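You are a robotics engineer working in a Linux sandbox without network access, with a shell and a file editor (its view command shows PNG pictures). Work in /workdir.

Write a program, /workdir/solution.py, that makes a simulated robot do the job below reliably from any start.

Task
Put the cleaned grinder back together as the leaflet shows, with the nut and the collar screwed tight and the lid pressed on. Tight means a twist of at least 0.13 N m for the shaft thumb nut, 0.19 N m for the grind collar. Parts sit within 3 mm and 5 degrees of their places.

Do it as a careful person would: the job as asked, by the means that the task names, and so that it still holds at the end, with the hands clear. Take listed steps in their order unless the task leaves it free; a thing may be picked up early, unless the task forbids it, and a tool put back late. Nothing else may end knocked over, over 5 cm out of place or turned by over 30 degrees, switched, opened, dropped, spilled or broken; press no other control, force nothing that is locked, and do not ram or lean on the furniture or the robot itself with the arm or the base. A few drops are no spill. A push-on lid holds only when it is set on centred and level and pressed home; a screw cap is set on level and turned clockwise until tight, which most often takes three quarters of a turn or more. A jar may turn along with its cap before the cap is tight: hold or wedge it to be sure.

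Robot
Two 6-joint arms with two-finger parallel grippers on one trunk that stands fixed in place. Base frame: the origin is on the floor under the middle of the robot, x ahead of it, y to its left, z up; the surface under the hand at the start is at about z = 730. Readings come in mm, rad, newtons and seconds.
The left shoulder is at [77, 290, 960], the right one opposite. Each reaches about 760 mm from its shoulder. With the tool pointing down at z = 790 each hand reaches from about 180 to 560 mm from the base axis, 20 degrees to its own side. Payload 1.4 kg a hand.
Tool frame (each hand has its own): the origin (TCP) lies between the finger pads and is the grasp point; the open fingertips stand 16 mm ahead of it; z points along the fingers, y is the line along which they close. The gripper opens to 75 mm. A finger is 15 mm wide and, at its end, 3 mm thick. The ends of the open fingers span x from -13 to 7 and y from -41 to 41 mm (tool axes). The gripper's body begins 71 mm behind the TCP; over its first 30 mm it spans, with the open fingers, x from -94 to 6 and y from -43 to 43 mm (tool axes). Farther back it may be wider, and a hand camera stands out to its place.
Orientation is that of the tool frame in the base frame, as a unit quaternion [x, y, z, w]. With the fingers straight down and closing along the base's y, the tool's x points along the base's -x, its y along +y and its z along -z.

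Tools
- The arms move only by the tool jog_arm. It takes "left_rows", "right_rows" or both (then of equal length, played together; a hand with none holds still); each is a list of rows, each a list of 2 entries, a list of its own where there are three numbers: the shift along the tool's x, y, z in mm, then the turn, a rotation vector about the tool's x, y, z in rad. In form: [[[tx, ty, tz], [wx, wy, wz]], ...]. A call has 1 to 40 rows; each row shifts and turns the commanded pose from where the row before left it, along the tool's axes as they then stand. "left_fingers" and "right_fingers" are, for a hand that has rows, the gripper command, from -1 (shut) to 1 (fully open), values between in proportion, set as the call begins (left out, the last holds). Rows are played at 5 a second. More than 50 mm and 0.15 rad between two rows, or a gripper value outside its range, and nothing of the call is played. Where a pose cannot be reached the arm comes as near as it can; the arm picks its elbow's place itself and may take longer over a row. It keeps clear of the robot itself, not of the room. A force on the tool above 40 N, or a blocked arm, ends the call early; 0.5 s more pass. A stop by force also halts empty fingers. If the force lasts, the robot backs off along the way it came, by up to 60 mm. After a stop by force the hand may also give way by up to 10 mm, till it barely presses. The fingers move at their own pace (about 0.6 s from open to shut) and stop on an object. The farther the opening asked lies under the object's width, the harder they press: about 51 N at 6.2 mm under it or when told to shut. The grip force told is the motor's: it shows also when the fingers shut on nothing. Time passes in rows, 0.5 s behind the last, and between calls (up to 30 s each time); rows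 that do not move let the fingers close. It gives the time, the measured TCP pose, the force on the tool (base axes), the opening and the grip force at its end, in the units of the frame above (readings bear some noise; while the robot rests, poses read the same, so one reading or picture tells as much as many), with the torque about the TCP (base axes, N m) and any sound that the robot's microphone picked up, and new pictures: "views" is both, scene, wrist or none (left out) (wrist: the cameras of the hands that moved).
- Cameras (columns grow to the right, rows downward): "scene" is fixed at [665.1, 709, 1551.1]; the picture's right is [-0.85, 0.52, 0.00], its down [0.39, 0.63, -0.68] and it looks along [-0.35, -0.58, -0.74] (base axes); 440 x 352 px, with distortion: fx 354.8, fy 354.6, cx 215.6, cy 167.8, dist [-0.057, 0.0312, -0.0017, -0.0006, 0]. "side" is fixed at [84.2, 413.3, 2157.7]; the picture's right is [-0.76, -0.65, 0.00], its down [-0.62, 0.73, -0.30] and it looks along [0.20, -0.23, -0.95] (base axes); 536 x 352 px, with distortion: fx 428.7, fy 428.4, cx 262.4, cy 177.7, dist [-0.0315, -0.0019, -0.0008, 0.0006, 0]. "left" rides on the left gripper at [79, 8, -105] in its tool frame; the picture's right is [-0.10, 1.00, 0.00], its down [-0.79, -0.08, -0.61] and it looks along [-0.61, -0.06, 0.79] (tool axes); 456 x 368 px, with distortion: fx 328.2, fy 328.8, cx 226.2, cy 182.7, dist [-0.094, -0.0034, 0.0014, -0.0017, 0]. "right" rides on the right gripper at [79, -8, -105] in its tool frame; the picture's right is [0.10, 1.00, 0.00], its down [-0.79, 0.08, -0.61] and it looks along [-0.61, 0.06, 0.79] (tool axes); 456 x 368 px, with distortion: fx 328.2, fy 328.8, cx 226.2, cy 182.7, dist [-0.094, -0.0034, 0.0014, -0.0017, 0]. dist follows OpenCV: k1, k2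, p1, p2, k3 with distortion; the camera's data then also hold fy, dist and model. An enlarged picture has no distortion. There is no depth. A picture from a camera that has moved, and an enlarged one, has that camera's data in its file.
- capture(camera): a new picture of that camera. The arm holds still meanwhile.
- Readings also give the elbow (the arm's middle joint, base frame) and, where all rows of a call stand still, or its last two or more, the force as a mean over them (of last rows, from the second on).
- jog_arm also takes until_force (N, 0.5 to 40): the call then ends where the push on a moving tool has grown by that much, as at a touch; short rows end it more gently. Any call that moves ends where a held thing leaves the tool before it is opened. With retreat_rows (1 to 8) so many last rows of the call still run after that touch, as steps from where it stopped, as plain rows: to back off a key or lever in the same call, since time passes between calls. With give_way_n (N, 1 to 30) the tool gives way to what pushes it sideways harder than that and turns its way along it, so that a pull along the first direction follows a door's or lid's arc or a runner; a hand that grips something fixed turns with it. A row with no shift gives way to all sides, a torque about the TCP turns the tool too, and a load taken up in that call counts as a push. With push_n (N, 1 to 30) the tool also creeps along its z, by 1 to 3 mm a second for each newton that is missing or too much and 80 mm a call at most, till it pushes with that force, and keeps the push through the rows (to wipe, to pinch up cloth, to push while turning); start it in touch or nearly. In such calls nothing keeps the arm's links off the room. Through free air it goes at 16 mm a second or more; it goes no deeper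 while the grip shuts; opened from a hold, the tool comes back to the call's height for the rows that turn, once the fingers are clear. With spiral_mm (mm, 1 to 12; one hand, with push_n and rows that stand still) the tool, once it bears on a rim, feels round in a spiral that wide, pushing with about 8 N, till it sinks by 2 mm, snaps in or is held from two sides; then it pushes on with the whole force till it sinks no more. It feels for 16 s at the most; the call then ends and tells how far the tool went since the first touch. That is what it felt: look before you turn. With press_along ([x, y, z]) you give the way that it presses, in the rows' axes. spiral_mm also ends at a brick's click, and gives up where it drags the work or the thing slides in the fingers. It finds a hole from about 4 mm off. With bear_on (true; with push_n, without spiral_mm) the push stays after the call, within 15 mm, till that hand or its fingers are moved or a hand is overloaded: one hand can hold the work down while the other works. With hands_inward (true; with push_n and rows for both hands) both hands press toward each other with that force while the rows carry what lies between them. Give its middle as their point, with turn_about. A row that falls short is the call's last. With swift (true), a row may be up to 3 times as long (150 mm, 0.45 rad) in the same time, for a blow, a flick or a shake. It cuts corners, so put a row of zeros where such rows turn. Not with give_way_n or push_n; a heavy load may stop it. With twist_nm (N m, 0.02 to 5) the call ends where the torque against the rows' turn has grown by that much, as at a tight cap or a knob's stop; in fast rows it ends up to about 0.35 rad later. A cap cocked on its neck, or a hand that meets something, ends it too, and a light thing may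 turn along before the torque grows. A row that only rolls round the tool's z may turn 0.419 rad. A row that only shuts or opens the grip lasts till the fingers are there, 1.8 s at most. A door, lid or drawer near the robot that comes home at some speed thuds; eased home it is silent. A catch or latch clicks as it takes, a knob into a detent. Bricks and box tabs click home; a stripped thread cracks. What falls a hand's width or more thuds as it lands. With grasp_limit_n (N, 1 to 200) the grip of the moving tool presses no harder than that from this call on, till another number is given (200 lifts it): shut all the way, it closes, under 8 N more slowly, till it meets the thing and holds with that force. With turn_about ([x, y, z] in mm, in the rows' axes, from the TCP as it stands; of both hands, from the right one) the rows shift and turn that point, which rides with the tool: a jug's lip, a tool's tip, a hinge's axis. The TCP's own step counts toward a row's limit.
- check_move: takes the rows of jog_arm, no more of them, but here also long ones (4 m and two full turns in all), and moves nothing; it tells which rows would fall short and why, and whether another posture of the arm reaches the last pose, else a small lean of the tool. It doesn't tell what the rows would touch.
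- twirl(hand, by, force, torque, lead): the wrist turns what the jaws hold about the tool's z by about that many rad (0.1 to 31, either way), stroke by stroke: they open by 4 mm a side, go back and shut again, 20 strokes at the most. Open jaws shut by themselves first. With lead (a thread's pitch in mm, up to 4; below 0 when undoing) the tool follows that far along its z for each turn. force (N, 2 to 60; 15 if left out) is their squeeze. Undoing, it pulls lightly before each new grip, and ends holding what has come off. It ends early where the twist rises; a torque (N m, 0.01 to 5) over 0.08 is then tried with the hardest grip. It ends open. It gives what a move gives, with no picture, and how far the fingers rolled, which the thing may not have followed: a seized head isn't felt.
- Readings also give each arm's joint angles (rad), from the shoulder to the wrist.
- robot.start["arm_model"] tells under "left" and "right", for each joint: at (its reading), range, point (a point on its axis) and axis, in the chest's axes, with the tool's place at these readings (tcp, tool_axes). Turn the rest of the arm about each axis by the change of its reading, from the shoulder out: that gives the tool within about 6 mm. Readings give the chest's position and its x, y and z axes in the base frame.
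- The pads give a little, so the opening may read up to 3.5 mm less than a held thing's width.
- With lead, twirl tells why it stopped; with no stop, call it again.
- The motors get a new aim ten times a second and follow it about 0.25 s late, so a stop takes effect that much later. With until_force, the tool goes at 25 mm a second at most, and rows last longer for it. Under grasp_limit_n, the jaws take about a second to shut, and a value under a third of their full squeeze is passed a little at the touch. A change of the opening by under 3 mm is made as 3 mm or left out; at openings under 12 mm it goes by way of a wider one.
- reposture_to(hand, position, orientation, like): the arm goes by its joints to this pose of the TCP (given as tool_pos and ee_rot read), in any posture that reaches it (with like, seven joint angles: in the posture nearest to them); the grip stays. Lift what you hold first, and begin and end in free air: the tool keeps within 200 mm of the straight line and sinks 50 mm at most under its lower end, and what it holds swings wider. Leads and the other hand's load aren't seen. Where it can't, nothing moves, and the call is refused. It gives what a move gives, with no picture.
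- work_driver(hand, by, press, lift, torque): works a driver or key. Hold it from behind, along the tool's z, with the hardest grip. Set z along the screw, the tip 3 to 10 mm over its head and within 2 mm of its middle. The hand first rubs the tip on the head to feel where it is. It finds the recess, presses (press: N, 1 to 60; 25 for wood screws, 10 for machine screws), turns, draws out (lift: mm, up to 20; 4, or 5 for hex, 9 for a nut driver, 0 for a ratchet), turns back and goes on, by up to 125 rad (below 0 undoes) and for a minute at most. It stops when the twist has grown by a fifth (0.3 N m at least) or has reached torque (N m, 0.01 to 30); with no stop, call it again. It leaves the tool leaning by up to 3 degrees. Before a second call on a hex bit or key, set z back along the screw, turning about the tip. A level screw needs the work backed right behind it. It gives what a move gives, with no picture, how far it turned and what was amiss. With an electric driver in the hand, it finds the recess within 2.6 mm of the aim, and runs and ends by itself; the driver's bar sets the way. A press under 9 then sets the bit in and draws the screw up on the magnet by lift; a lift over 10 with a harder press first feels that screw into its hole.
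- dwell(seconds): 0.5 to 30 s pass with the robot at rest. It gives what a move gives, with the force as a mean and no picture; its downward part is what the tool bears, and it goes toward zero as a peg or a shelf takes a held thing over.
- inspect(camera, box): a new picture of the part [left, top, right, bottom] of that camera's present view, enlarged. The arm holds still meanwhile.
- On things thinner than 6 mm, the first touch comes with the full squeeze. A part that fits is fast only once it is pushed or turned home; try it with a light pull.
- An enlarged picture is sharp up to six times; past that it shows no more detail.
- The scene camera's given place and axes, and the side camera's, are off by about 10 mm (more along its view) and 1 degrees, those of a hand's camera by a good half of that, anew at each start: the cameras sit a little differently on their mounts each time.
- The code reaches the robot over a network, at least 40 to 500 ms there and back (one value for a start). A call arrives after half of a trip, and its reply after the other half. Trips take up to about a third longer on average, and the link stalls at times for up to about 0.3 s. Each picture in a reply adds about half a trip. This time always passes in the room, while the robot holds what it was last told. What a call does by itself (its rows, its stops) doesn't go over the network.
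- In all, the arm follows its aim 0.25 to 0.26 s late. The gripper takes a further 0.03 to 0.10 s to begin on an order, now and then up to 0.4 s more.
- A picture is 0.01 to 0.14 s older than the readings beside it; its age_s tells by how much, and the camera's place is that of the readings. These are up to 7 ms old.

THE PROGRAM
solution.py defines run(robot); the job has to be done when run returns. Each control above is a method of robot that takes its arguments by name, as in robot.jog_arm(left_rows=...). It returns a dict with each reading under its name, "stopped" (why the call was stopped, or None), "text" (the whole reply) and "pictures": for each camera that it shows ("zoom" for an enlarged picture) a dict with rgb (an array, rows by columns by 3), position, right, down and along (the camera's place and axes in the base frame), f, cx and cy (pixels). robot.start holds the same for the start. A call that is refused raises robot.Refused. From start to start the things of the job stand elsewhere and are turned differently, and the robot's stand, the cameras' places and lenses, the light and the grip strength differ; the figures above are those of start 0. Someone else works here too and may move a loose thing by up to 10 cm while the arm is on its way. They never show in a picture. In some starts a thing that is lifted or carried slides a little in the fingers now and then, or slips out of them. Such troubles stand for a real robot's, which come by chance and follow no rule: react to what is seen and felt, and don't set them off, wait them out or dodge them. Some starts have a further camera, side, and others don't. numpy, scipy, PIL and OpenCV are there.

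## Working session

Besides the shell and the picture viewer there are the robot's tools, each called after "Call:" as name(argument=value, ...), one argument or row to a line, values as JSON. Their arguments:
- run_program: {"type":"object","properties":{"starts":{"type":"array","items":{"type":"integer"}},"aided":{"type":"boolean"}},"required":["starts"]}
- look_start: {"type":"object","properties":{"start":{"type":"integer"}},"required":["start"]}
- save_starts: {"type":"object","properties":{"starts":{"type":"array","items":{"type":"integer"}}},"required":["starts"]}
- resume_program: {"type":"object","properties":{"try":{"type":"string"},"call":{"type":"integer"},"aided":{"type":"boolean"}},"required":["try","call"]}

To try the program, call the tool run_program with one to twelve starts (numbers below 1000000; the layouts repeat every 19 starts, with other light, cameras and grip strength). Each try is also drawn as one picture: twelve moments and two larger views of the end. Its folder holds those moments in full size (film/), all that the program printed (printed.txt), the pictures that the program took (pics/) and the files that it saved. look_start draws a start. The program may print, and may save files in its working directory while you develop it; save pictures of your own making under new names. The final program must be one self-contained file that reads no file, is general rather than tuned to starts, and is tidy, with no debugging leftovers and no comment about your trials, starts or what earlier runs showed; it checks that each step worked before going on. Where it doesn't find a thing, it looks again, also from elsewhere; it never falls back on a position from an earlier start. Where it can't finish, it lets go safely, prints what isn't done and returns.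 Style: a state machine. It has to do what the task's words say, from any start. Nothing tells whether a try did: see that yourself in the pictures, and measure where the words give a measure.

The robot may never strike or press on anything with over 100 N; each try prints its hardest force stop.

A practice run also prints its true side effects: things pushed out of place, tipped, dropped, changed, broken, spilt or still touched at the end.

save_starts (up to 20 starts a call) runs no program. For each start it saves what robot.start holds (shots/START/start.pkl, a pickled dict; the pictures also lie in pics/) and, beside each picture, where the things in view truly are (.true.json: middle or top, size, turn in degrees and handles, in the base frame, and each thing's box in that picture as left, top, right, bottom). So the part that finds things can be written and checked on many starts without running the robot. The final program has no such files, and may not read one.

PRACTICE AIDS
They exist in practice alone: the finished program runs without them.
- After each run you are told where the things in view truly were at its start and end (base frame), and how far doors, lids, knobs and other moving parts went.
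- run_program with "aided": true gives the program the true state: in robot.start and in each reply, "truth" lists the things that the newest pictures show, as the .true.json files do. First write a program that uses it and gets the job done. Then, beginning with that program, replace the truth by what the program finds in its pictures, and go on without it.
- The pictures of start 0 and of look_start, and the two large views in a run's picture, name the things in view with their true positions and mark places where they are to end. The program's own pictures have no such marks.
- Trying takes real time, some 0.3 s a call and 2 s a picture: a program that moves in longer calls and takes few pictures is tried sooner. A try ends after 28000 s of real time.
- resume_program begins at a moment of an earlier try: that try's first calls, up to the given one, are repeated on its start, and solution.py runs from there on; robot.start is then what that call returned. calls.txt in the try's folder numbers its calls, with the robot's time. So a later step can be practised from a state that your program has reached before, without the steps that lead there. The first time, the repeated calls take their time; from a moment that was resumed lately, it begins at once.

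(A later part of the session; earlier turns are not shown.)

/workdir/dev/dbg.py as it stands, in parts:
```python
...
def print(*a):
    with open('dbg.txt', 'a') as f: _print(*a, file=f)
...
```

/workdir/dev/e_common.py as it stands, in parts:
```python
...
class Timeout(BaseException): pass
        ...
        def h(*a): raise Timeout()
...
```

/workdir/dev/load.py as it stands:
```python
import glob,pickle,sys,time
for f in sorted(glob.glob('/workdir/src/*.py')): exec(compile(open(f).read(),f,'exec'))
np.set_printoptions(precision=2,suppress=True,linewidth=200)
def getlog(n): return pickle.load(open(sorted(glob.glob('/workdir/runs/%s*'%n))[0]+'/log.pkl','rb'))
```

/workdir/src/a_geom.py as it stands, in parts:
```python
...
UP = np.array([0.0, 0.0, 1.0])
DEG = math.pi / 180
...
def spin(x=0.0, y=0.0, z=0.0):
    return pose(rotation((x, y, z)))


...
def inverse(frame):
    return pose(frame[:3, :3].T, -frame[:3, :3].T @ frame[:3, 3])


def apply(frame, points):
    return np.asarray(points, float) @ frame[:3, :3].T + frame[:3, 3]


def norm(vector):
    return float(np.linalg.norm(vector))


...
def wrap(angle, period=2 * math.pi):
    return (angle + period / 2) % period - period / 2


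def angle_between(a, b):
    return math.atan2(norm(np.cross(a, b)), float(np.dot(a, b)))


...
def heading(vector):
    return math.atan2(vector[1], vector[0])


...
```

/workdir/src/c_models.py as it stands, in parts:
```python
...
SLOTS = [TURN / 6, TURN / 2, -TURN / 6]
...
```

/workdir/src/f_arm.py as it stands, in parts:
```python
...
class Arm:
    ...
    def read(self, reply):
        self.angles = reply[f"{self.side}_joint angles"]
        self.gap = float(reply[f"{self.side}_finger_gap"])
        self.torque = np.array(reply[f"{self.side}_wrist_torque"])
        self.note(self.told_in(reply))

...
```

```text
CHECKPOINT spring call 189 [c189 t331 r425]
== carrier [c189 t331 r425]
   truth [([470.0, -81.0, 888.0], -155.0, 0)] z 136.06420128627178
CHECKPOINT carrier call 224 [c224 t395 r495]
== ring [c224 t395 r495]
   truth [([467.0, -76.0, 894.0], 125.0, 0)] z 143.09722823829088
CHECKPOINT ring call 262 [c262 t457 r567]
== collar [c262 t457 r567]
   truth [([468.0, -77.0, 909.0], 40.0, 0)] z 146.52817505640485
CHECKPOINT collar call 292 [c292 t508 r621]
collar z 141.52899623532528
CHECKPOINT collared call 384 [c384 t702 r870]
== guard [c384 t702 r870]
insert the guard does not go in
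   truth [([459.0, -81.0, 927.0], 46.0, 35)] z 171.79412729856654
CHECKPOINT guard call 474 [c474 t892 r1178]
== hopper [c474 t892 r1178]
xtra + signs * self.LAG, **options)
    ~~~~~~~~~~~^^^^^^^^^^^^^^^^^^^^^^^^^^^^^^^^^^^^^^^^^^^^^^^^^^^^^^^^^^^^^^
  File "solution.py", line 1022, in follow
    reply = self.jog([self.chain.forward(q) for q in path], gap, **options)
  File "solution.py", line 1010, in jog
    reply = self.robot.jog_arm(**{f"{self.side}_rows": rows[i:i + 40]}, **options)
  File "solution.py", line 1862, in call
    o = f(**k); DBG['t'] = o.get('time', DBG['t']); DBG['last'] = o
           ~~~~~~~~~~~~^^
    nap()
    ~~~^^
       ~~~~~~~~~~~~~^^^^^^^^^^^^^^^^^^^^
  File "solution.py", line 1961, in h
    def h(*a): raise Timeout()
               ^^^^^^^^^^^^^^^
<run_path>.Timeout

[c492 t920 r1200]

start 3: the program ran to its end; ended at 901 s after 483 calls; force stops 0; side effects: gr spring2 is still touched; gr hopper is still touched; picture: runs/034_start3/film.png
truly, at the start (base frame, mm): blue grinder body middle [286.0, 77.0, 822.0], turned -86.0 degrees; catch cup middle [345.0, 211.0, 769.0], turned 178.0 degrees; grinder chute middle [260.0, 258.0, 757.0], turned 22.0 degrees; brass sweeper middle [311.0, 603.0, 736.0], turned 32.0 degrees; cone burr middle [230.0, 364.0, 744.0], turned -80.0 degrees; white spacer middle [380.0, 470.0, 750.0], turned -90.0 degrees; carrier spring middle [446.0, 339.0, 747.0], turned -164.0 degrees; carrier spring middle [434.0, 221.0, 747.0], turned 31.0 degrees; carrier spring middle [499.0, 285.0, 747.0], turned 176.0 degrees; red burr carrier middle [487.0, 222.0, 752.0], turned -89.0 degrees; ring burr middle [436.0, 512.0, 751.0], turned 156.0 degrees; orange bean guard middle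 [546.0, -207.0, 755.0], turned 74.0 degrees; blue hopper middle [307.0, -318.0, 758.0], turned -91.0 degrees; rubber bellows middle [413.0, -107.0, 759.0], turned 75.0 degrees; shaft thumb nut middle [341.0, 422.0, 746.0], turned 95.0 degrees; grind collar middle [462.0, 14.0, 762.0], turned 60.0 degrees
truly, at the end (base frame, mm): blue grinder body middle [286.0, 102.0, 822.0], turned -107.0 degrees; catch cup middle [345.0, 211.0, 769.0], turned 178.0 degrees; grinder chute middle [260.0, 258.0, 757.0], turned 22.0 degrees; brass sweeper middle [311.0, 603.0, 736.0], turned 32.0 degrees; cone burr middle [230.0, 364.0, 744.0], turned -80.0 degrees; white spacer middle [380.0, 470.0, 750.0], turned -90.0 degrees; carrier spring middle [295.0, 67.0, 874.0], turned 144.0 degrees; carrier spring middle [352.0, 80.0, 877.0], turned -44.0 degrees; carrier spring middle [8.0, 94.0, 145.0], turned 74.0 degrees; red burr carrier middle [324.0, 91.0, 885.0], turned -106.0 degrees; ring burr middle [451.0, 465.0, 751.0], turned 149.0 degrees; orange bean guard middle [312.0, 98.0, 922.0], turned 105.0 degrees; blue hopper middle [318.0, 82.0, 950.0], turned -38.0 degrees; rubber bellows middle [413.0, -107.0, 759.0], turned 75.0 degrees; shaft thumb nut middle [341.0, 422.0, 746.0], turned 95.0 degrees; grind collar middle [318.0, 92.0, 903.0], turned 60.0 degrees
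surveyed [c65 t54 r51]
== spring [c70 t77 r141]
   truth [([306.0, 49.0, 874.0], 165.0, 4), ([434.0, 221.0, 747.0], 31.0, 0), ([499.0, 285.0, 747.0], 176.0, 0)] z 131.19607527149435
CHECKPOINT spring call 108 [c108 t210 r363]
== spring [c108 t210 r363]
   truth [([306.0, 49.0, 874.0], 165.0, 4), ([355.0, 82.0, 877.0], -24.0, 4), ([499.0, 285.0, 747.0], 176.0, 0)] z 130.02282841600106
CHECKPOINT spring call 144 [c144 t299 r470]
== spring [c144 t299 r470]
   truth [([306.0, 49.0, 874.0], 165.0, 4), ([355.0, 82.0, 877.0], -24.0, 4), ([8.0, 94.0, 145.0], 74.0, 90)] z 129.5991482217396
CHECKPOINT spring call 179 [c179 t385 r564]
== carrier [c179 t385 r564]
   truth [([325.0, 81.0, 885.0], -86.0, 8)] z 134.88921393147643
CHECKPOINT carrier call 210 [c210 t423 r604]
== ring [c210 t423 r604]
insert the left arm was stopped: stopped in row 4 (left hand): the held thing left the tool; the commanded pose is now the measured one
   truth [([451.0, 465.0, 751.0], 149.0, 0)] z 1.660006321821129
CHECKPOINT ring call 228 [c228 t448 r625]
== collar [c228 t448 r625]
   truth [([319.0, 80.0, 907.0], 82.0, 4)] z 146.61083033600244
CHECKPOINT collar call 262 [c262 t490 r671]
screw the collar is not where it was
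collar z 142.51220073815477
CHECKPOINT collared call 371 [c371 t684 r889]
== guard [c371 t684 r889]
insert the guard does not go in
   truth [([312.0, 98.0, 923.0], 109.0, 54)] z 169.72018769179635
CHECKPOINT guard call 461 [c461 t858 r1141]
== hopper [c461 t858 r1141]
0] + lean for offset in offsets])
    ~~~~~~~~~~~^^^^^^^^^^^^^^^^^^^^^^^^^^^^^^^^^^^^^^^^^^^^^^^^^^^^^^^^^^^^^^^^
  File "solution.py", line 1022, in follow
    reply = self.jog([self.chain.forward(q) for q in path], gap, **options)
  File "solution.py", line 1010, in jog
    reply = self.robot.jog_arm(**{f"{self.side}_rows": rows[i:i + 40]}, **options)
  File "solution.py", line 1862, in call
    o = f(**k); DBG['t'] = o.get('time', DBG['t']); DBG['last'] = o
           ~~~~~~~~~~~~^^
    nap()
    ~~~^^
       ~~~~~~~~~~~~~^^^^^^^^^^^^^^^^^^^^
  File "solution.py", line 1961, in h
    def h(*a): raise Timeout()
               ^^^^^^^^^^^^^^^
<run_path>.Timeout

[c483 t895 r1200]

start 10: the program ran to its end; ended at 801 s after 479 calls; force stops 0; side effects: none; picture: runs/034_start10/film.png
truly, at the start (base frame, mm): blue grinder body middle [477.0, -5.0, 827.0], turned -90.0 degrees; catch cup middle [447.0, 97.0, 769.0], turned 12.0 degrees; grinder chute middle [677.0, 65.0, 744.0], turned 138.0 degrees; brass sweeper middle [335.0, 370.0, 744.0], turned -123.0 degrees; cone burr middle [548.0, 441.0, 738.0], turned 43.0 degrees; white spacer middle [480.0, 370.0, 750.0], turned -90.0 degrees; carrier spring middle [467.0, 237.0, 747.0], turned 180.0 degrees; carrier spring middle [432.0, 213.0, 747.0], turned -41.0 degrees; carrier spring middle [505.0, 198.0, 747.0], turned 170.0 degrees; red burr carrier middle [575.0, 115.0, 752.0], turned 21.0 degrees; ring burr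 middle [348.0, 451.0, 741.0], turned -147.0 degrees; orange bean guard middle [331.0, -258.0, 752.0], turned 163.0 degrees; blue hopper middle [636.0, -331.0, 758.0], turned 169.0 degrees; rubber bellows middle [670.0, -220.0, 757.0], turned 101.0 degrees; shaft thumb nut middle [553.0, 374.0, 746.0], turned 9.0 degrees; grind collar middle [415.0, -155.0, 762.0], turned -90.0 degrees
truly, at the end (base frame, mm): blue grinder body middle [477.0, -5.0, 827.0], turned -90.0 degrees; catch cup middle [447.0, 97.0, 769.0], turned 12.0 degrees; grinder chute middle [677.0, 65.0, 744.0], turned 138.0 degrees; brass sweeper middle [515.0, -5.0, 876.0], turned 119.0 degrees; cone burr middle [515.0, -5.0, 890.0], turned -53.0 degrees; white spacer middle [515.0, -5.0, 901.0], turned -141.0 degrees; carrier spring middle [467.0, 237.0, 747.0], turned 180.0 degrees; carrier spring middle [432.0, 213.0, 747.0], turned -41.0 degrees; carrier spring middle [505.0, 198.0, 747.0], turned 170.0 degrees; red burr carrier middle [575.0, 115.0, 752.0], turned 21.0 degrees; ring burr middle [348.0, 451.0, 741.0], turned -147.0 degrees; orange bean guard middle [331.0, -258.0, 752.0], turned 163.0 degrees; blue hopper middle [636.0, -331.0, 758.0], turned 169.0 degrees; rubber bellows middle [670.0, -220.0, 757.0], turned 101.0 degrees; shaft thumb nut middle [515.0, -5.0, 909.0], turned -77.0 degrees; grind collar middle [415.0, -155.0, 762.0], turned -90.0 degrees
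surveyed [c65 t68 r58]
== sweeper [c70 t81 r88]
   truth [([514.0, -5.0, 876.0], 120.0, 0)] z 130.00431965537223
CHECKPOINT sweeper call 118 [c118 t185 r252]
== cone [c118 t185 r252]
   truth [([514.0, -5.0, 890.0], -50.0, 0)] z 141.410499616894
CHECKPOINT cone call 159 [c159 t256 r324]
== spacer [c159 t256 r324]
   truth [([514.0, -5.0, 901.0], -135.0, 0)] z 158.9689603066579
CHECKPOINT spacer call 194 [c194 t311 r384]
== nut [c194 t311 r384]
   truth [([515.0, -5.0, 916.0], -32.0, 0)] z 170.03258557247347
CHECKPOINT nut call 229 [c229 t357 r428]
Traceback (most recent call last):
  File "solution.py", line 1967, in run
    try: work(robot)
         ~~~~^^^^^^^
  File "solution.py", line 2042, in work
    if (x, y) in ((477, -5), (336, -18)): shaft(b)
                                          ~~~~~^^^
  File "solution.py", line 2019, in shaft
    b.screw(b.T['nut'][0]); checkpoint(b, 'tight')
    ~~~~~~~^^^^^^^^^^^^^^^
  File "solution.py", line 1822, in screw
    raise Setback(f"the {part.kind} does not get tight")
<run_path>.Setback: the nut does not get tight

[c479 t800 r968]

start 2: the program did not end by itself; ended at 91 s after 70 calls; force stops 0; side effects: none; picture: runs/034_start2/film.png
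truly, at the start (base frame, mm): blue grinder body middle [336.0, -18.0, 822.0], turned -105.0 degrees; catch cup middle [499.0, 49.0, 769.0], turned -75.0 degrees; grinder chute middle [257.0, 111.0, 741.0], turned -151.0 degrees; brass sweeper middle [609.0, 326.0, 746.0], turned 51.0 degrees; cone burr middle [598.0, 236.0, 748.0], turned -168.0 degrees; white spacer middle [430.0, 370.0, 750.0], turned -90.0 degrees; carrier spring middle [426.0, 240.0, 747.0], turned 47.0 degrees; carrier spring middle [488.0, 166.0, 747.0], turned -54.0 degrees; carrier spring middle [435.0, 164.0, 747.0], turned -15.0 degrees; red burr carrier middle [550.0, 165.0, 752.0], turned -90.0 degrees; ring burr middle [482.0, 381.0, 751.0], turned 176.0 degrees; orange bean guard middle [603.0, -283.0, 755.0], turned -24.0 degrees; blue hopper middle [324.0, -309.0, 758.0], turned -168.0 degrees; rubber bellows middle [479.0, -175.0, 759.0], turned 61.0 degrees; shaft thumb nut middle [547.0, 401.0, 746.0], turned -128.0 degrees; grind collar middle [365.0, -155.0, 762.0], turned -90.0 degrees
truly, at the end (base frame, mm): blue grinder body middle [336.0, -18.0, 822.0], turned -105.0 degrees; catch cup middle [499.0, 49.0, 769.0], turned -75.0 degrees; grinder chute middle [257.0, 111.0, 741.0], turned -151.0 degrees; brass sweeper middle [609.0, 326.0, 746.0], turned 51.0 degrees; cone burr middle [598.0, 236.0, 748.0], turned -168.0 degrees; white spacer middle [430.0, 370.0, 750.0], turned -90.0 degrees; carrier spring middle [426.0, 240.0, 747.0], turned 47.0 degrees; carrier spring middle [488.0, 166.0, 747.0], turned -54.0 degrees; carrier spring middle [435.0, 164.0, 747.0], turned -15.0 degrees; red burr carrier middle [550.0, 165.0, 752.0], turned -90.0 degrees; ring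 burr middle [482.0, 381.0, 751.0], turned 176.0 degrees; orange bean guard middle [603.0, -283.0, 755.0], turned -24.0 degrees; blue hopper middle [324.0, -309.0, 758.0], turned -168.0 degrees; rubber bellows middle [479.0, -175.0, 759.0], turned 61.0 degrees; shaft thumb nut middle [547.0, 401.0, 746.0], turned -128.0 degrees; grind collar middle [365.0, -155.0, 762.0], turned -90.0 degrees
surveyed [c65 t73 r57]
== sweeper [c70 t90 r99]

start 13: the program ran to its end; ended at 420 s after 263 calls; force stops 0; side effects: none; picture: runs/034_start13/film.png
truly, at the start (base frame, mm): blue grinder body middle [433.0, 23.0, 827.0], turned 87.0 degrees; catch cup middle [276.0, 141.0, 769.0], turned 115.0 degrees; grinder chute middle [208.0, 222.0, 757.0], turned 9.0 degrees; brass sweeper middle [193.0, 393.0, 746.0], turned 53.0 degrees; cone burr middle [347.0, 430.0, 743.0], turned -149.0 degrees; white spacer middle [330.0, 370.0, 750.0], turned -90.0 degrees; carrier spring middle [395.0, 222.0, 747.0], turned 169.0 degrees; carrier spring middle [348.0, 254.0, 747.0], turned -2.0 degrees; carrier spring middle [358.0, 209.0, 747.0], turned -15.0 degrees; red burr carrier middle [451.0, 140.0, 752.0], turned -1.0 degrees; ring burr middle [518.0, 302.0, 749.0], turned -85.0 degrees; orange bean guard middle [408.0, -419.0, 755.0], turned 64.0 degrees; blue hopper middle [283.0, -291.0, 758.0], turned 169.0 degrees; rubber bellows middle [504.0, -103.0, 759.0], turned -167.0 degrees; shaft thumb nut middle [444.0, 333.0, 746.0], turned 73.0 degrees; grind collar middle [292.0, -177.0, 762.0], turned -71.0 degrees
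truly, at the end (base frame, mm): blue grinder body middle [433.0, 23.0, 827.0], turned 87.0 degrees; catch cup middle [276.0, 141.0, 769.0], turned 115.0 degrees; grinder chute middle [208.0, 222.0, 757.0], turned 9.0 degrees; brass sweeper middle [193.0, 393.0, 746.0], turned 53.0 degrees; cone burr middle [347.0, 430.0, 743.0], turned -149.0 degrees; white spacer middle [330.0, 370.0, 750.0], turned -90.0 degrees; carrier spring middle [395.0, 222.0, 747.0], turned 169.0 degrees; carrier spring middle [348.0, 254.0, 747.0], turned -2.0 degrees; carrier spring middle [358.0, 209.0, 747.0], turned -15.0 degrees; red burr carrier middle [451.0, 140.0, 752.0], turned -1.0 degrees; ring burr middle [518.0, 302.0, 749.0], turned -85.0 degrees; orange bean guard middle [618.0, -56.0, 745.0], turned -39.0 degrees; blue hopper middle [629.0, 65.0, 762.0], turned 126.0 degrees; rubber bellows middle [504.0, -103.0, 759.0], turned -167.0 degrees; shaft thumb nut middle [444.0, 333.0, 746.0], turned 73.0 degrees; grind collar middle [384.0, 29.0, 902.0], turned -59.0 degrees
surveyed [c65 t67 r54]
== collar [c70 t79 r69]
insert the collar cannot be seated as it is held
   truth [([383.0, 29.0, 902.0], -61.0, 23)] z 139.50110532692986
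CHECKPOINT collar call 86 [c86 t110 r142]
screw the left arm cannot reach there
collar z 139.50110532692986
CHECKPOINT collared call 90 [c90 t120 r148]
== guard [c90 t120 r148]
insert the guard does not go in
   truth [([395.0, 26.0, 946.0], 111.0, 1)] z 190.7541055823416
CHECKPOINT guard call 178 [c178 t304 r392]
== hopper [c178 t304 r392]
insert the hopper does not go in
   truth [([627.0, 68.0, 762.0], 126.0, 90)] z 3.9571562735528687
CHECKPOINT hopper call 263 [c263 t419 r580]
== bellows [c263 t419 r580]
take no way to take the bellows
take no way to take the bellows
take no way to take the bellows
Traceback (most recent call last):
  File "solution.py", line 1967, in run
    try: work(robot)
         ~~~~^^^^^^^
  File "solution.py", line 2044, in work
    elif (x, y) in ((433, 23), (477, 45)): top(b)
                                           ~~~^^^
  File "solution.py", line 2031, in top
    RECIPES['bellows'].seat = (0, 0, true_z(b, 'hopper') + 30); do(b, b.T['bellows'][0], True)
                                                                ~~^^^^^^^^^^^^^^^^^^^^^^^^^^^^
  File "solution.py", line 2007, in do
    try: seat = b.insert(arm, part)
                         ^^^
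UnboundLocalError: cannot access local variable 'arm' where it is not associated with a value

[c263 t419 r598]

start 5: the program ran to its end; ended at 716 s after 388 calls; force stops 0; side effects: none; picture: runs/034_start5/film.png
truly, at the start (base frame, mm): blue grinder body middle [477.0, 45.0, 827.0], turned -90.0 degrees; catch cup middle [429.0, 161.0, 769.0], turned -138.0 degrees; grinder chute middle [302.0, 195.0, 741.0], turned -177.0 degrees; brass sweeper middle [344.0, 427.0, 746.0], turned -87.0 degrees; cone burr middle [566.0, 398.0, 748.0], turned 152.0 degrees; white spacer middle [480.0, 420.0, 750.0], turned -90.0 degrees; carrier spring middle [544.0, 217.0, 747.0], turned -147.0 degrees; carrier spring middle [476.0, 265.0, 747.0], turned -15.0 degrees; carrier spring middle [481.0, 300.0, 747.0], turned 26.0 degrees; red burr carrier middle [591.0, 156.0, 752.0], turned 93.0 degrees; ring burr middle [446.0, 487.0, 746.0], turned -177.0 degrees; orange bean guard middle [614.0, -284.0, 755.0], turned 63.0 degrees; blue hopper middle [381.0, -303.0, 758.0], turned -18.0 degrees; rubber bellows middle [523.0, -169.0, 759.0], turned -166.0 degrees; shaft thumb nut middle [508.0, 522.0, 736.0], turned 24.0 degrees; grind collar middle [415.0, -105.0, 762.0], turned -90.0 degrees
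truly, at the end (base frame, mm): blue grinder body middle [477.0, 46.0, 827.0], turned -90.0 degrees; catch cup middle [429.0, 161.0, 769.0], turned -138.0 degrees; grinder chute middle [302.0, 195.0, 741.0], turned -177.0 degrees; brass sweeper middle [344.0, 427.0, 746.0], turned -87.0 degrees; cone burr middle [566.0, 398.0, 748.0], turned 152.0 degrees; white spacer middle [480.0, 420.0, 750.0], turned -90.0 degrees; carrier spring middle [544.0, 217.0, 747.0], turned -147.0 degrees; carrier spring middle [476.0, 265.0, 747.0], turned -15.0 degrees; carrier spring middle [481.0, 300.0, 747.0], turned 26.0 degrees; red burr carrier middle [591.0, 156.0, 752.0], turned 93.0 degrees; ring burr middle [446.0, 487.0, 746.0], turned -177.0 degrees; orange bean guard middle [541.0, 32.0, 897.0], turned 60.0 degrees; blue hopper middle [514.0, 45.0, 939.0], turned -7.0 degrees; rubber bellows middle [528.0, 38.0, 970.0], turned -125.0 degrees; shaft thumb nut middle [508.0, 522.0, 736.0], turned 24.0 degrees; grind collar middle [485.0, 60.0, 896.0], turned -71.0 degrees
surveyed [c65 t77 r59]
== collar [c70 t89 r85]
insert the collar cannot be seated as it is held
   truth [([480.0, 59.0, 899.0], -81.0, 40)] z 136.55114798260684
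CHECKPOINT collar call 91 [c91 t130 r151]
screw the left arm cannot reach there
collar z 136.55114798260684
CHECKPOINT collared call 92 [c92 t135 r155]
== guard [c92 t135 r155]
insert the guard does not go in
   truth [([541.0, 32.0, 897.0], 59.0, 95)] z 141.80137606666324
CHECKPOINT guard call 181 [c181 t303 r371]
== hopper [c181 t303 r371]
insert the hopper does not go in
   truth [([515.0, 49.0, 939.0], -5.0, 22)] z 181.0653295990959
CHECKPOINT hopper call 283 [c283 t499 r650]
== bellows [c283 t499 r650]
take the fingers missed the bellows
insert the bellows does not go in
   truth [([528.0, 38.0, 970.0], -125.0, 62)] z 211.06527018298937
CHECKPOINT bellows call 386 [c386 t710 r903]
Traceback (most recent call last):
  File "solution.py", line 1967, in run
    try: work(robot)
         ~~~~^^^^^^^
  File "solution.py", line 2044, in work
    elif (x, y) in ((433, 23), (477, 45)): top(b)
                                           ~~~^^^
  File "solution.py", line 2034, in top
    RECIPES['lid'].seat = (0, 0, true_z(b, 'bellows') + 31); do(b, b.T['lid'][0], True)
                                                                   ~~~^^^^^^^
KeyError: 'lid'

[c388 t716 r906]

start 14: the program ran to its end; ended at 127 s after 106 calls; force stops 0; side effects: none; picture: runs/034_start14/film.png
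truly, at the start (base frame, mm): blue grinder body middle [321.0, 93.0, 827.0], turned -110.0 degrees; catch cup middle [300.0, 225.0, 769.0], turned -90.0 degrees; grinder chute middle [243.0, 271.0, 757.0], turned 176.0 degrees; brass sweeper middle [373.0, 574.0, 736.0], turned -82.0 degrees; cone burr middle [566.0, 379.0, 746.0], turned -89.0 degrees; white spacer middle [380.0, 470.0, 750.0], turned -90.0 degrees; carrier spring middle [365.0, 222.0, 747.0], turned -23.0 degrees; carrier spring middle [372.0, 356.0, 747.0], turned 131.0 degrees; carrier spring middle [463.0, 154.0, 747.0], turned -176.0 degrees; red burr carrier middle [505.0, 250.0, 752.0], turned -104.0 degrees; ring burr middle [454.0, 391.0, 751.0], turned 36.0 degrees; orange bean guard middle [268.0, -219.0, 755.0], turned -137.0 degrees; blue hopper middle [268.0, -306.0, 758.0], turned 19.0 degrees; rubber bellows middle [417.0, -61.0, 759.0], turned 146.0 degrees; shaft thumb nut middle [441.0, 501.0, 746.0], turned -114.0 degrees; grind collar middle [315.0, -55.0, 762.0], turned -90.0 degrees
truly, at the end (base frame, mm): blue grinder body middle [321.0, 93.0, 827.0], turned -110.0 degrees; catch cup middle [273.0, 110.0, 793.0], turned -105.0 degrees; grinder chute middle [243.0, 271.0, 757.0], turned 176.0 degrees; brass sweeper middle [373.0, 574.0, 736.0], turned -82.0 degrees; cone burr middle [566.0, 379.0, 746.0], turned -89.0 degrees; white spacer middle [380.0, 470.0, 750.0], turned -90.0 degrees; carrier spring middle [365.0, 222.0, 747.0], turned -23.0 degrees; carrier spring middle [372.0, 356.0, 747.0], turned 131.0 degrees; carrier spring middle [463.0, 154.0, 747.0], turned -176.0 degrees; red burr carrier middle [505.0, 250.0, 752.0], turned -104.0 degrees; ring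 burr middle [454.0, 391.0, 751.0], turned 36.0 degrees; orange bean guard middle [268.0, -219.0, 755.0], turned -137.0 degrees; blue hopper middle [268.0, -306.0, 758.0], turned 19.0 degrees; rubber bellows middle [417.0, -61.0, 759.0], turned 146.0 degrees; shaft thumb nut middle [441.0, 501.0, 746.0], turned -114.0 degrees; grind collar middle [315.0, -55.0, 762.0], turned -90.0 degrees
surveyed [c65 t55 r50]
== cup [c70 t68 r66]
take the cup is not where it was
   truth [([273.0, 110.0, 793.0], -105.0, 0)] z 24.022769789701783
CHECKPOINT cup call 98 [c98 t118 r180]
== chute [c98 t118 r180]
take the chute is not where it was
take no way to take the chute
take no way to take the chute
Traceback (most recent call last):
  File "solution.py", line 1967, in run
    try: work(robot)
         ~~~~^^^^^^^
  File "solution.py", line 2045, in work
    else: do(b, T['cup'][0]); do(b, T['chute'][0], True); crown(b)
                              ~~^^^^^^^^^^^^^^^^^^^^^^^^
  File "solution.py", line 2007, in do
    try: seat = b.insert(arm, part)
                         ^^^
UnboundLocalError: cannot access local variable 'arm' where it is not associated with a value

[c106 t127 r197]

start 15: the program ran to its end; ended at 166 s after 108 calls; force stops 0; side effects: none; picture: runs/034_start15/film.png
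truly, at the start (base frame, mm): blue grinder body middle [434.0, 98.0, 827.0], turned -89.0 degrees; catch cup middle [359.0, 355.0, 769.0], turned -44.0 degrees; grinder chute middle [299.0, 52.0, 750.0], turned -84.0 degrees; brass sweeper middle [285.0, 439.0, 744.0], turned -174.0 degrees; cone burr middle [275.0, 355.0, 738.0], turned 60.0 degrees; white spacer middle [429.0, 473.0, 750.0], turned -89.0 degrees; carrier spring middle [496.0, 268.0, 747.0], turned 79.0 degrees; carrier spring middle [481.0, 215.0, 747.0], turned -180.0 degrees; carrier spring middle [479.0, 190.0, 747.0], turned -32.0 degrees; red burr carrier middle [390.0, 227.0, 752.0], turned -24.0 degrees; ring burr middle [497.0, 431.0, 751.0], turned 117.0 degrees; orange bean guard middle [516.0, -300.0, 755.0], turned -75.0 degrees; blue hopper middle [320.0, -244.0, 758.0], turned 104.0 degrees; rubber bellows middle [571.0, -100.0, 759.0], turned 13.0 degrees; shaft thumb nut middle [347.0, 499.0, 746.0], turned 65.0 degrees; grind collar middle [410.0, -90.0, 762.0], turned -3.0 degrees
truly, at the end (base frame, mm): blue grinder body middle [434.0, 98.0, 827.0], turned -89.0 degrees; catch cup middle [382.0, 97.0, 793.0], turned 162.0 degrees; grinder chute middle [299.0, 52.0, 750.0], turned -84.0 degrees; brass sweeper middle [285.0, 439.0, 744.0], turned -174.0 degrees; cone burr middle [275.0, 355.0, 738.0], turned 60.0 degrees; white spacer middle [429.0, 473.0, 750.0], turned -89.0 degrees; carrier spring middle [496.0, 268.0, 747.0], turned 79.0 degrees; carrier spring middle [481.0, 215.0, 747.0], turned -180.0 degrees; carrier spring middle [479.0, 190.0, 747.0], turned -32.0 degrees; red burr carrier middle [390.0, 227.0, 752.0], turned -24.0 degrees; ring burr middle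 [497.0, 431.0, 751.0], turned 117.0 degrees; orange bean guard middle [516.0, -300.0, 755.0], turned -75.0 degrees; blue hopper middle [320.0, -244.0, 758.0], turned 104.0 degrees; rubber bellows middle [571.0, -100.0, 759.0], turned 13.0 degrees; shaft thumb nut middle [347.0, 499.0, 746.0], turned 65.0 degrees; grind collar middle [410.0, -90.0, 762.0], turned -3.0 degrees
surveyed [c65 t72 r57]
== cup [c70 t83 r80]
   truth [([382.0, 97.0, 793.0], 162.0, 0)] z 23.964149953358742
CHECKPOINT cup call 103 [c103 t150 r207]
== chute [c103 t150 r207]
take the chute is not where it was
take no way to take the chute
take no way to take the chute
Traceback (most recent call last):
  File "solution.py", line 1967, in run
    try: work(robot)
         ~~~~^^^^^^^
  File "solution.py", line 2045, in work
    else: do(b, T['cup'][0]); do(b, T['chute'][0], True); crown(b)
                              ~~^^^^^^^^^^^^^^^^^^^^^^^^
  File "solution.py", line 2007, in do
    try: seat = b.insert(arm, part)
                         ^^^
UnboundLocalError: cannot access local variable 'arm' where it is not associated with a value

[c108 t166 r218]

start 4: the program ran to its end; ended at 173 s after 102 calls; force stops 0; side effects: none; picture: runs/034_start4/film.png
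truly, at the start (base frame, mm): blue grinder body middle [545.0, -17.0, 827.0], turned -114.0 degrees; catch cup middle [450.0, 125.0, 769.0], turned -90.0 degrees; grinder chute middle [444.0, 210.0, 761.0], turned -90.0 degrees; brass sweeper middle [634.0, 361.0, 746.0], turned -16.0 degrees; cone burr middle [411.0, 303.0, 748.0], turned -30.0 degrees; white spacer middle [530.0, 370.0, 750.0], turned -90.0 degrees; carrier spring middle [479.0, 170.0, 747.0], turned -164.0 degrees; carrier spring middle [525.0, 143.0, 747.0], turned 38.0 degrees; carrier spring middle [530.0, 249.0, 747.0], turned -83.0 degrees; red burr carrier middle [594.0, 188.0, 752.0], turned -7.0 degrees; ring burr middle [467.0, 458.0, 741.0], turned -64.0 degrees; orange bean guard middle [447.0, -292.0, 755.0], turned 88.0 degrees; blue hopper middle [408.0, -414.0, 758.0], turned -35.0 degrees; rubber bellows middle [690.0, -176.0, 759.0], turned 77.0 degrees; shaft thumb nut middle [408.0, 244.0, 746.0], turned -179.0 degrees; grind collar middle [454.0, -203.0, 762.0], turned 92.0 degrees
truly, at the end (base frame, mm): blue grinder body middle [545.0, -17.0, 827.0], turned -114.0 degrees; catch cup middle [498.0, 4.0, 793.0], turned -78.0 degrees; grinder chute middle [444.0, 210.0, 761.0], turned -90.0 degrees; brass sweeper middle [634.0, 361.0, 746.0], turned -16.0 degrees; cone burr middle [411.0, 303.0, 748.0], turned -30.0 degrees; white spacer middle [530.0, 370.0, 750.0], turned -90.0 degrees; carrier spring middle [479.0, 170.0, 747.0], turned -164.0 degrees; carrier spring middle [525.0, 143.0, 747.0], turned 38.0 degrees; carrier spring middle [530.0, 249.0, 747.0], turned -83.0 degrees; red burr carrier middle [594.0, 188.0, 752.0], turned -7.0 degrees; ring burr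 middle [467.0, 458.0, 741.0], turned -64.0 degrees; orange bean guard middle [447.0, -292.0, 755.0], turned 88.0 degrees; blue hopper middle [408.0, -414.0, 758.0], turned -35.0 degrees; rubber bellows middle [690.0, -176.0, 759.0], turned 77.0 degrees; shaft thumb nut middle [408.0, 244.0, 746.0], turned -179.0 degrees; grind collar middle [454.0, -203.0, 762.0], turned 92.0 degrees
surveyed [c65 t88 r69]
== cup [c70 t101 r96]
take the cup is not where it was
   truth [([498.0, 4.0, 793.0], -78.0, 0)] z 23.980047941433668
CHECKPOINT cup call 97 [c97 t159 r206]
== chute [c97 t159 r206]
take the chute is not where it was
take no way to take the chute
take no way to take the chute
Traceback (most recent call last):
  File "solution.py", line 1967, in run
    try: work(robot)
         ~~~~^^^^^^^
  File "solution.py", line 2045, in work
    else: do(b, T['cup'][0]); do(b, T['chute'][0], True); crown(b)
                              ~~^^^^^^^^^^^^^^^^^^^^^^^^
  File "solution.py", line 2007, in do
    try: seat = b.insert(arm, part)
                         ^^^
UnboundLocalError: cannot access local variable 'arm' where it is not associated with a value

[c102 t172 r223]
```

```bash
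cd /workdir; tail -3 runs/034_start18/printed.txt; tail -3 runs/034_start18/dbg.txt | cut -c1-200; ls runs/034_start18 runs/034_start2; dmesg 2>/dev/null | tail -3; du -sh runs; df -h /workdir | tail -1; echo; sed -n 5,62p runs/034_start7/dbg.txt | cut -c1-130
```

```text
surveyed [c65 t77 r60]
== spring [c70 t90 r84]
   pic3 l body 0.75/2062 moved(cam) [ -6.6  12.3 -10.7] err [-5.  -0.4  0. ] tilt 0.0/0
   pic4 r body 0.83/1888 moved(cam) [-2.8 -4.2  6.7] err [-2.  -0.3  0. ] tilt 0.0/0
== spring [c70 t90 r84]
runs/034_start18:
calls.txt
dbg
dbg.txt
film
film.png
pics
printed.txt
solution.py
survey.pkl

runs/034_start2:
calls.txt
dbg
dbg.txt
film
film.png
pics
printed.txt
solution.py
survey.pkl
2.1G	runs
/dev/vda        252G  4.1G   78G   5% /

   pic4 r body 0.85/2077 moved(cam) [4.6 7.7 3.6] err [ 0.4  0.8 -0. ] tilt 0.0/0
== spring [c70 t77 r69]
   plan_grasp 50.5s ('left', 1.89, 23, 'pitch 15', 'pad [ 2.8  -0.75 13.78]')
   pic5 l spring 0.61/98 moved(cam) [ 1.9 -0.8  0. ] err [ 0.7  0.8 -0. ] tilt 0.0/0
   plan_grasp 22.4s ('left', 1.89, 23, 'pitch 15', 'pad [ 2.9   0.   13.78]')
   pic6 l spring 0.61/98 moved(cam) [ 0.6 -0.9 -0.4] err [ 0.3  0.9 -0. ] tilt 0.0/0
   plan_grasp 22.1s ('left', 1.89, 23, 'pitch 15', 'pad [ 2.9   0.   13.78]')
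   grip (23,) -> 22.4 read-aim [1.49 0.86 1.55]
   grip (23,) -> 22.4 read-aim [2.43 1.48 0.96]
   settle miss [-1.69 -1.01 -0.18] bias [-0.74 -0.5  -0.7 ]
   pic7 l spring 0.64/98 moved(cam) [-0.   0.6 -0.3] err [0.3 1.3 0. ] tilt 0.0/0
   grip (14,) -> 13.6 read-aim [1.6  1.02 0.31]
   settle miss [-0.88 -0.54  0.47] bias [-0.74 -0.5  -0.7 ]
   grip (0, 20) -> 8.8 read-aim [1.8  0.92 0.41]
   pic8 l body 0.72/995 moved(cam) [ 2.2 -0.1 -1.1] err [-0.1  1.4 -0. ] tilt 0.0/0
   pic8 l spring 0.73/65 moved(cam) [-0.2 -0.2  0.3] err [0.7 1.6 0.5] tilt 2.5/1
   glide miss [ 1.42 -0.8   0.05] bias [ 1.13 -0.64  0.04]
   pic9 l body 0.70/822 moved(cam) [ 0.4  0.1 -0.2] err [-0.   1.5  0. ] tilt 0.0/0
   pic9 l spring 0.68/59 moved(cam) [-0.  -0.   0.1] err [1.  1.4 0.3] tilt 0.2/2
   pic10 r body 0.76/694 moved(cam) [0.2 1.8 0.6] err [0.1 1.4 0. ] tilt 0.0/0
   pic10 r spring 0.81/30 moved(cam) [ 0.1  0.1 -0.1] err [1.2 1.5 0.4] tilt 0.2/2
   glide miss [-1.34  0.12 -0.55] bias [ 0.46 -0.58 -0.23]
   pic11 l body 0.68/819 moved(cam) [-0.2 -0.2 -0. ] err [ 0.1  1.4 -0. ] tilt 0.0/0
   pic11 l spring 0.72/67 moved(cam) [ 0.  -0.  -0.1] err [ 0.6  1.4 -0.3] tilt 0.7/2
   pic12 r body 0.74/686 moved(cam) [ 0.1 -0.1  0.1] err [ 0.2  1.5 -0. ] tilt 0.0/0
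   pic12 r spring 0.81/41 moved(cam) [ 0.2  0.2 -0.2] err [ 0.6  1.5 -0. ] tilt 0.7/2
   glide miss [-0.81 -0.12 -0.14] bias [ 0.14 -0.63 -0.29]
   advance miss [-0.4  -0.44 -5.17]
   offset [ 0.29  0.44 10.87] tilt 0.2
   wiggle miss [-0.56 -0.64 -0.99]
   offset [ 0.37  0.82 10.86] tilt 0.1
   wiggle miss [-0.63 -0.93 -1.2 ]
   offset [ 0.36  1.11 11.06] tilt 0.1
   pic13 l body 0.69/812 moved(cam) [ 0.6  0.1 -0.1] err [0.2 1.5 0. ] tilt 0.0/0
   pic13 l spring 0.75/62 moved(cam) [-0.  -0.   0.1] err [ 1.1  1.1 -0. ] tilt 0.9/3
   pic14 r body 0.75/664 moved(cam) [-0.  -0.   0.1] err [0.3 1.5 0. ] tilt 0.0/0
   pic14 r spring 0.81/33 moved(cam) [-0.  -0.   0.1] err [ 1.2  1.1 -0. ] tilt 0.9/3
   offset [ 1.11  0.42 10.97] tilt 0.9
   glide miss [-0.5  -0.49  1.12] bias [-0.26 -1.02  0.61]
   pic15 l body 0.67/798 moved(cam) [-0.4  0.1 -0.2] err [ 0.2  1.5 -0. ] tilt 0.0/0
   pic15 l spring 0.72/61 moved(cam) [ 0. -0.  0.] err [1.2 1.7 0.3] tilt 0.3/4
   pic16 r body 0.75/676 moved(cam) [-0. -0.  0.] err [ 0.2  1.5 -0. ] tilt 0.0/0
   pic16 r spring 0.76/33 moved(cam) [-0.1  0.   0.1] err [1.3 1.7 0.3] tilt 0.1/4
   glide miss [-0.07  1.21 -0.31] bias [-0.29 -0.41  0.45]
   glide miss [0.15 0.31 0.99] bias [-0.23 -0.29  0.85]
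   advance miss [-0.64 -0.13 -5.26]
   offset [ 0.65  0.18 10.95] tilt 0.3
   wiggle miss [ 0.8  -0.19 -0.49]
   offset [-0.82 -0.05 10.45] tilt 0.1
   wiggle miss [ 0.17 -0.61 -1.  ]
   offset [-0.42  0.52 10.45] tilt 0.2
   pic17 l body 0.67/821 moved(cam) [ 0.6 -0.1  0. ] err [ 0.3  1.5 -0. ] tilt 0.0/0
   pic17 l spring 0.75/58 moved(cam) [-0.1  0.2 -0. ] err [ 1.1  0.7 -0.1] tilt 1.1/4
   pic18 r body 0.75/671 moved(cam) [-0. -0.  0.] err [ 0.2  1.5 -0. ] tilt 0.0/0
   pic18 r spring 0.82/33 moved(cam) [ 0.1 -0.   0. ] err [ 1.   0.8 -0.1] tilt 1.0/4
   offset [-0.17 -0.15 10.95] tilt 1.0
   glide miss [-0.64  0.53 -1.26] bias [-0.74  0.14 -0.16]
   pic19 l body 0.68/828 moved(cam) [-0.4 -0.2 -0.1] err [ 0.2  1.4 -0. ] tilt 0.0/0
```

```bash
cd /workdir; cat > tmp/sp.py <<'E'
exec(open('/workdir/dev/load.py').read())
for run in sys.argv[1:]:
    L=pickle.load(open('runs/%s/log.pkl'%run,'rb')); last=None
    for e in L:
        if e['kind']!='spring': continue
        B=[f for k,f in e['things'] if k=='body'][0]; p=apply(inverse(B),e['frame'][:3,3])
        if not 128<p[2]<141.8 or abs(norm(p[:2])-35)>4: continue
        g,F=min(e['hands'],key=lambda h:norm(h[1][:3,3]-e['frame'][:3,3]))
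        if g>10: continue
        S=inverse(B@spin(z=min(SLOTS,key=lambda s:abs(wrap(s-heading(p))))))@F
        if last is not None and norm(S[:3,3]-last)<0.05: continue
        last=S[:3,3]
        tips=[apply(S,(x,s*(g/2+3),16)).round(1).tolist() for s in (1,-1) for x in (7,-8)]
        print(run,e['n'],'h %.1f'%(p[2]-130),'yaw %.0f pitch %.0f'%(heading(-S[:3,0])/DEG,angle_between(S[:3,2],-UP)/DEG),tips)
E
python3 tmp/sp.py 034_start7 034_start11 034_start1 034_start3 031_start7 031_start11 031_start1
```

```text
034_start7 13 h 11.0 yaw 104 pitch 13 [[27.4, -2.3, 150.0], [23.9, 11.9, 153.2], [41.7, 1.4, 149.6], [38.2, 15.6, 152.9]]
034_start7 15 h 11.3 yaw 104 pitch 11 [[26.8, -2.5, 150.3], [23.2, 11.8, 153.3], [41.1, 1.1, 150.0], [37.6, 15.4, 153.0]]
034_start7 16 h 11.3 yaw 104 pitch 11 [[26.8, -2.5, 150.4], [23.2, 11.8, 153.3], [41.1, 1.2, 150.0], [37.6, 15.5, 153.0]]
034_start7 17 h 10.9 yaw 104 pitch 11 [[28.2, -3.1, 149.8], [24.7, 11.2, 152.7], [42.5, 0.5, 149.5], [39.1, 14.8, 152.4]]
034_start7 21 h 10.6 yaw 104 pitch 13 [[28.0, -3.3, 149.5], [24.5, 11.0, 152.7], [42.4, 0.3, 149.2], [38.9, 14.5, 152.4]]
034_start7 23 h 11.8 yaw 104 pitch 13 [[27.5, -3.9, 150.8], [24.1, 10.3, 154.2], [41.9, -0.3, 150.3], [38.4, 13.9, 153.6]]
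034_start7 24 h 11.8 yaw 104 pitch 13 [[27.5, -3.9, 150.9], [24.1, 10.3, 154.2], [41.9, -0.3, 150.3], [38.4, 13.9, 153.7]]
034_start7 25 h 10.6 yaw 103 pitch 13 [[27.9, -3.2, 149.8], [24.7, 11.0, 153.1], [42.3, 0.1, 149.3], [39.1, 14.4, 152.6]]
034_start7 29 h 11.0 yaw 102 pitch 11 [[29.0, -3.3, 150.2], [25.9, 11.1, 153.1], [43.5, 0.0, 149.5], [40.3, 14.4, 152.4]]
034_start7 30 h 10.8 yaw 102 pitch 11 [[29.0, -3.1, 150.1], [25.9, 11.3, 153.0], [43.4, 0.1, 149.4], [40.3, 14.5, 152.3]]
034_start7 31 h 10.2 yaw 102 pitch 12 [[28.3, -3.6, 149.7], [25.3, 10.8, 152.6], [42.7, -0.5, 149.0], [39.8, 13.9, 151.9]]
034_start7 32 h 10.9 yaw 102 pitch 12 [[28.3, -3.7, 149.9], [25.4, 10.7, 152.8], [42.8, -0.6, 149.2], [39.8, 13.8, 152.1]]
034_start7 34 h 11.7 yaw 101 pitch 11 [[27.5, -2.4, 150.7], [24.6, 12.1, 153.5], [41.9, 0.6, 149.9], [39.0, 15.1, 152.7]]
034_start7 35 h 11.2 yaw 100 pitch 11 [[27.1, -2.6, 150.3], [24.6, 11.9, 153.0], [41.7, 0.0, 149.6], [39.1, 14.6, 152.3]]
034_start7 36 h 11.3 yaw 100 pitch 11 [[27.2, -2.7, 150.4], [24.6, 11.9, 153.1], [41.7, 0.0, 149.7], [39.1, 14.6, 152.5]]
034_start11 9 h 9.7 yaw -105 pitch 16 [[42.1, 3.3, 149.6], [38.5, -10.6, 153.8], [27.8, 7.1, 149.6], [24.2, -6.8, 153.8]]
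034_start11 12 h 11.8 yaw -105 pitch 16 [[40.1, -2.6, 149.8], [36.4, -16.5, 153.9], [25.8, 1.2, 149.8], [22.1, -12.7, 154.0]]
034_start11 13 h 10.1 yaw -105 pitch 16 [[41.0, -1.0, 148.1], [37.3, -14.9, 152.2], [26.7, 2.9, 148.1], [23.0, -11.1, 152.1]]
034_start11 17 h 11.4 yaw -105 pitch 15 [[39.6, -2.0, 149.2], [35.9, -16.0, 153.0], [25.3, 1.8, 149.2], [21.6, -12.3, 153.0]]
034_start11 18 h 11.3 yaw -105 pitch 15 [[39.5, -2.1, 149.1], [35.7, -16.1, 152.9], [25.2, 1.7, 149.0], [21.4, -12.3, 152.9]]
034_start11 19 h 10.3 yaw -105 pitch 15 [[40.0, -1.3, 148.4], [36.3, -15.3, 152.3], [25.7, 2.5, 148.3], [22.0, -11.5, 152.2]]
034_start11 23 h 10.3 yaw -105 pitch 15 [[40.7, -1.7, 148.7], [37.0, -15.7, 152.5], [26.4, 2.0, 148.6], [22.7, -12.0, 152.4]]
034_start1 10 h 10.6 yaw 105 pitch 34 [[27.4, -1.6, 148.6], [24.3, 10.5, 156.9], [41.3, 2.1, 148.5], [38.2, 14.2, 156.8]]
034_start1 12 h 7.3 yaw 105 pitch 34 [[27.9, -2.8, 145.4], [24.7, 9.3, 153.7], [41.8, 0.9, 145.3], [38.6, 13.0, 153.6]]
034_start1 25 h 11.5 yaw -105 pitch 37 [[41.7, -0.8, 149.9], [38.6, -12.3, 159.0], [27.1, 3.2, 149.9], [24.0, -8.3, 159.0]]
034_start1 26 h 11.6 yaw -105 pitch 37 [[41.8, -0.8, 150.0], [38.7, -12.3, 159.1], [27.2, 3.2, 150.0], [24.1, -8.3, 159.1]]
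034_start1 27 h 5.7 yaw -105 pitch 38 [[41.5, -1.6, 144.2], [38.3, -13.0, 153.3], [26.9, 2.4, 144.2], [23.8, -9.1, 153.4]]
034_start1 37 h 6.5 yaw 105 pitch 34 [[29.4, -4.0, 143.1], [26.1, 7.9, 151.5], [43.2, -0.2, 143.1], [40.0, 11.7, 151.5]]
034_start3 10 h 11.7 yaw 100 pitch 14 [[29.2, -6.0, 154.6], [26.6, 8.4, 158.1], [43.3, -3.3, 154.4], [40.7, 11.0, 158.0]]
034_start3 14 h 6.6 yaw 102 pitch 14 [[28.2, -3.8, 148.5], [25.2, 10.4, 152.0], [42.2, -0.8, 148.4], [39.2, 13.4, 151.9]]
034_start3 26 h 6.3 yaw -74 pitch 36 [[41.8, 0.6, 146.9], [45.2, -11.0, 155.8], [28.1, -3.4, 147.0], [31.4, -15.0, 155.9]]
034_start3 27 h 6.6 yaw -74 pitch 36 [[41.9, 0.8, 147.0], [45.2, -10.8, 155.9], [28.1, -3.2, 147.1], [31.5, -14.8, 156.0]]
034_start3 35 h 7.7 yaw -105 pitch 15 [[44.9, 0.5, 147.3], [41.2, -13.6, 151.2], [31.1, 4.1, 147.2], [27.4, -10.0, 151.1]]
031_start7 15 h 6.5 yaw 73 pitch 16 [[26.5, -4.7, 142.8], [30.7, 9.1, 147.0], [40.2, -9.0, 143.2], [44.4, 4.8, 147.4]]
031_start7 16 h 6.6 yaw 73 pitch 16 [[26.5, -4.6, 142.8], [30.6, 9.2, 147.0], [40.2, -8.9, 143.3], [44.4, 4.9, 147.5]]
031_start7 23 h 11.4 yaw -90 pitch 25 [[41.0, 4.7, 142.6], [41.0, -8.9, 148.9], [26.2, 4.7, 142.5], [26.2, -8.9, 148.8]]
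031_start7 24 h 11.3 yaw -90 pitch 25 [[41.0, 4.5, 142.5], [40.9, -9.1, 148.9], [26.2, 4.5, 142.4], [26.1, -9.1, 148.8]]
031_start7 31 h 10.1 yaw -90 pitch 27 [[44.4, 3.7, 140.9], [44.5, -9.6, 147.7], [29.6, 3.7, 141.0], [29.7, -9.6, 147.9]]
031_start7 32 h 10.0 yaw -90 pitch 27 [[44.4, 3.6, 140.9], [44.5, -9.7, 147.7], [29.6, 3.6, 141.0], [29.7, -9.8, 147.9]]
031_start7 33 h 10.2 yaw -90 pitch 28 [[42.2, 3.4, 141.4], [42.3, -9.9, 148.3], [27.4, 3.4, 141.5], [27.5, -9.9, 148.5]]
031_start7 34 h 10.5 yaw -90 pitch 28 [[42.2, 3.5, 141.4], [42.3, -9.8, 148.4], [27.4, 3.5, 141.6], [27.5, -9.8, 148.6]]
031_start7 35 h 10.9 yaw -91 pitch 28 [[42.0, 3.8, 142.2], [41.8, -9.5, 149.1], [27.2, 3.9, 141.8], [27.0, -9.4, 148.7]]
031_start7 36 h 10.7 yaw -91 pitch 28 [[42.0, 3.6, 142.0], [41.7, -9.7, 149.0], [27.2, 3.7, 141.6], [26.9, -9.6, 148.6]]
031_start11 11 h 4.3 yaw 90 pitch 16 [[28.3, -5.9, 142.4], [28.2, 8.6, 146.5], [43.0, -5.8, 142.5], [42.9, 8.6, 146.6]]
031_start11 12 h 5.2 yaw 90 pitch 16 [[28.3, -6.1, 142.8], [28.3, 8.4, 146.9], [43.0, -6.0, 142.9], [43.0, 8.4, 147.0]]
031_start11 19 h 9.9 yaw -90 pitch 14 [[41.1, 5.8, 148.4], [41.0, -8.8, 152.0], [26.3, 5.8, 148.4], [26.2, -8.7, 152.0]]
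031_start11 20 h 9.2 yaw -90 pitch 14 [[41.0, 5.6, 148.3], [40.9, -8.9, 151.9], [26.2, 5.7, 148.2], [26.1, -8.9, 151.8]]
031_start11 23 h 1.6 yaw -102 pitch 13 [[42.3, 3.3, 141.8], [39.2, -11.0, 145.1], [27.8, 6.4, 141.8], [24.7, -7.9, 145.1]]
031_start11 24 h 1.8 yaw -102 pitch 13 [[42.4, 3.4, 141.9], [39.3, -10.9, 145.2], [27.9, 6.5, 141.9], [24.8, -7.8, 145.2]]
031_start1 17 h 11.2 yaw -90 pitch 25 [[41.5, -0.7, 147.2], [41.4, -14.3, 153.5], [27.1, -0.5, 147.5], [27.0, -14.1, 153.8]]
031_start1 18 h 11.2 yaw -90 pitch 25 [[40.8, -2.2, 147.4], [40.7, -15.8, 153.6], [26.4, -1.9, 147.6], [26.3, -15.5, 153.9]]
```

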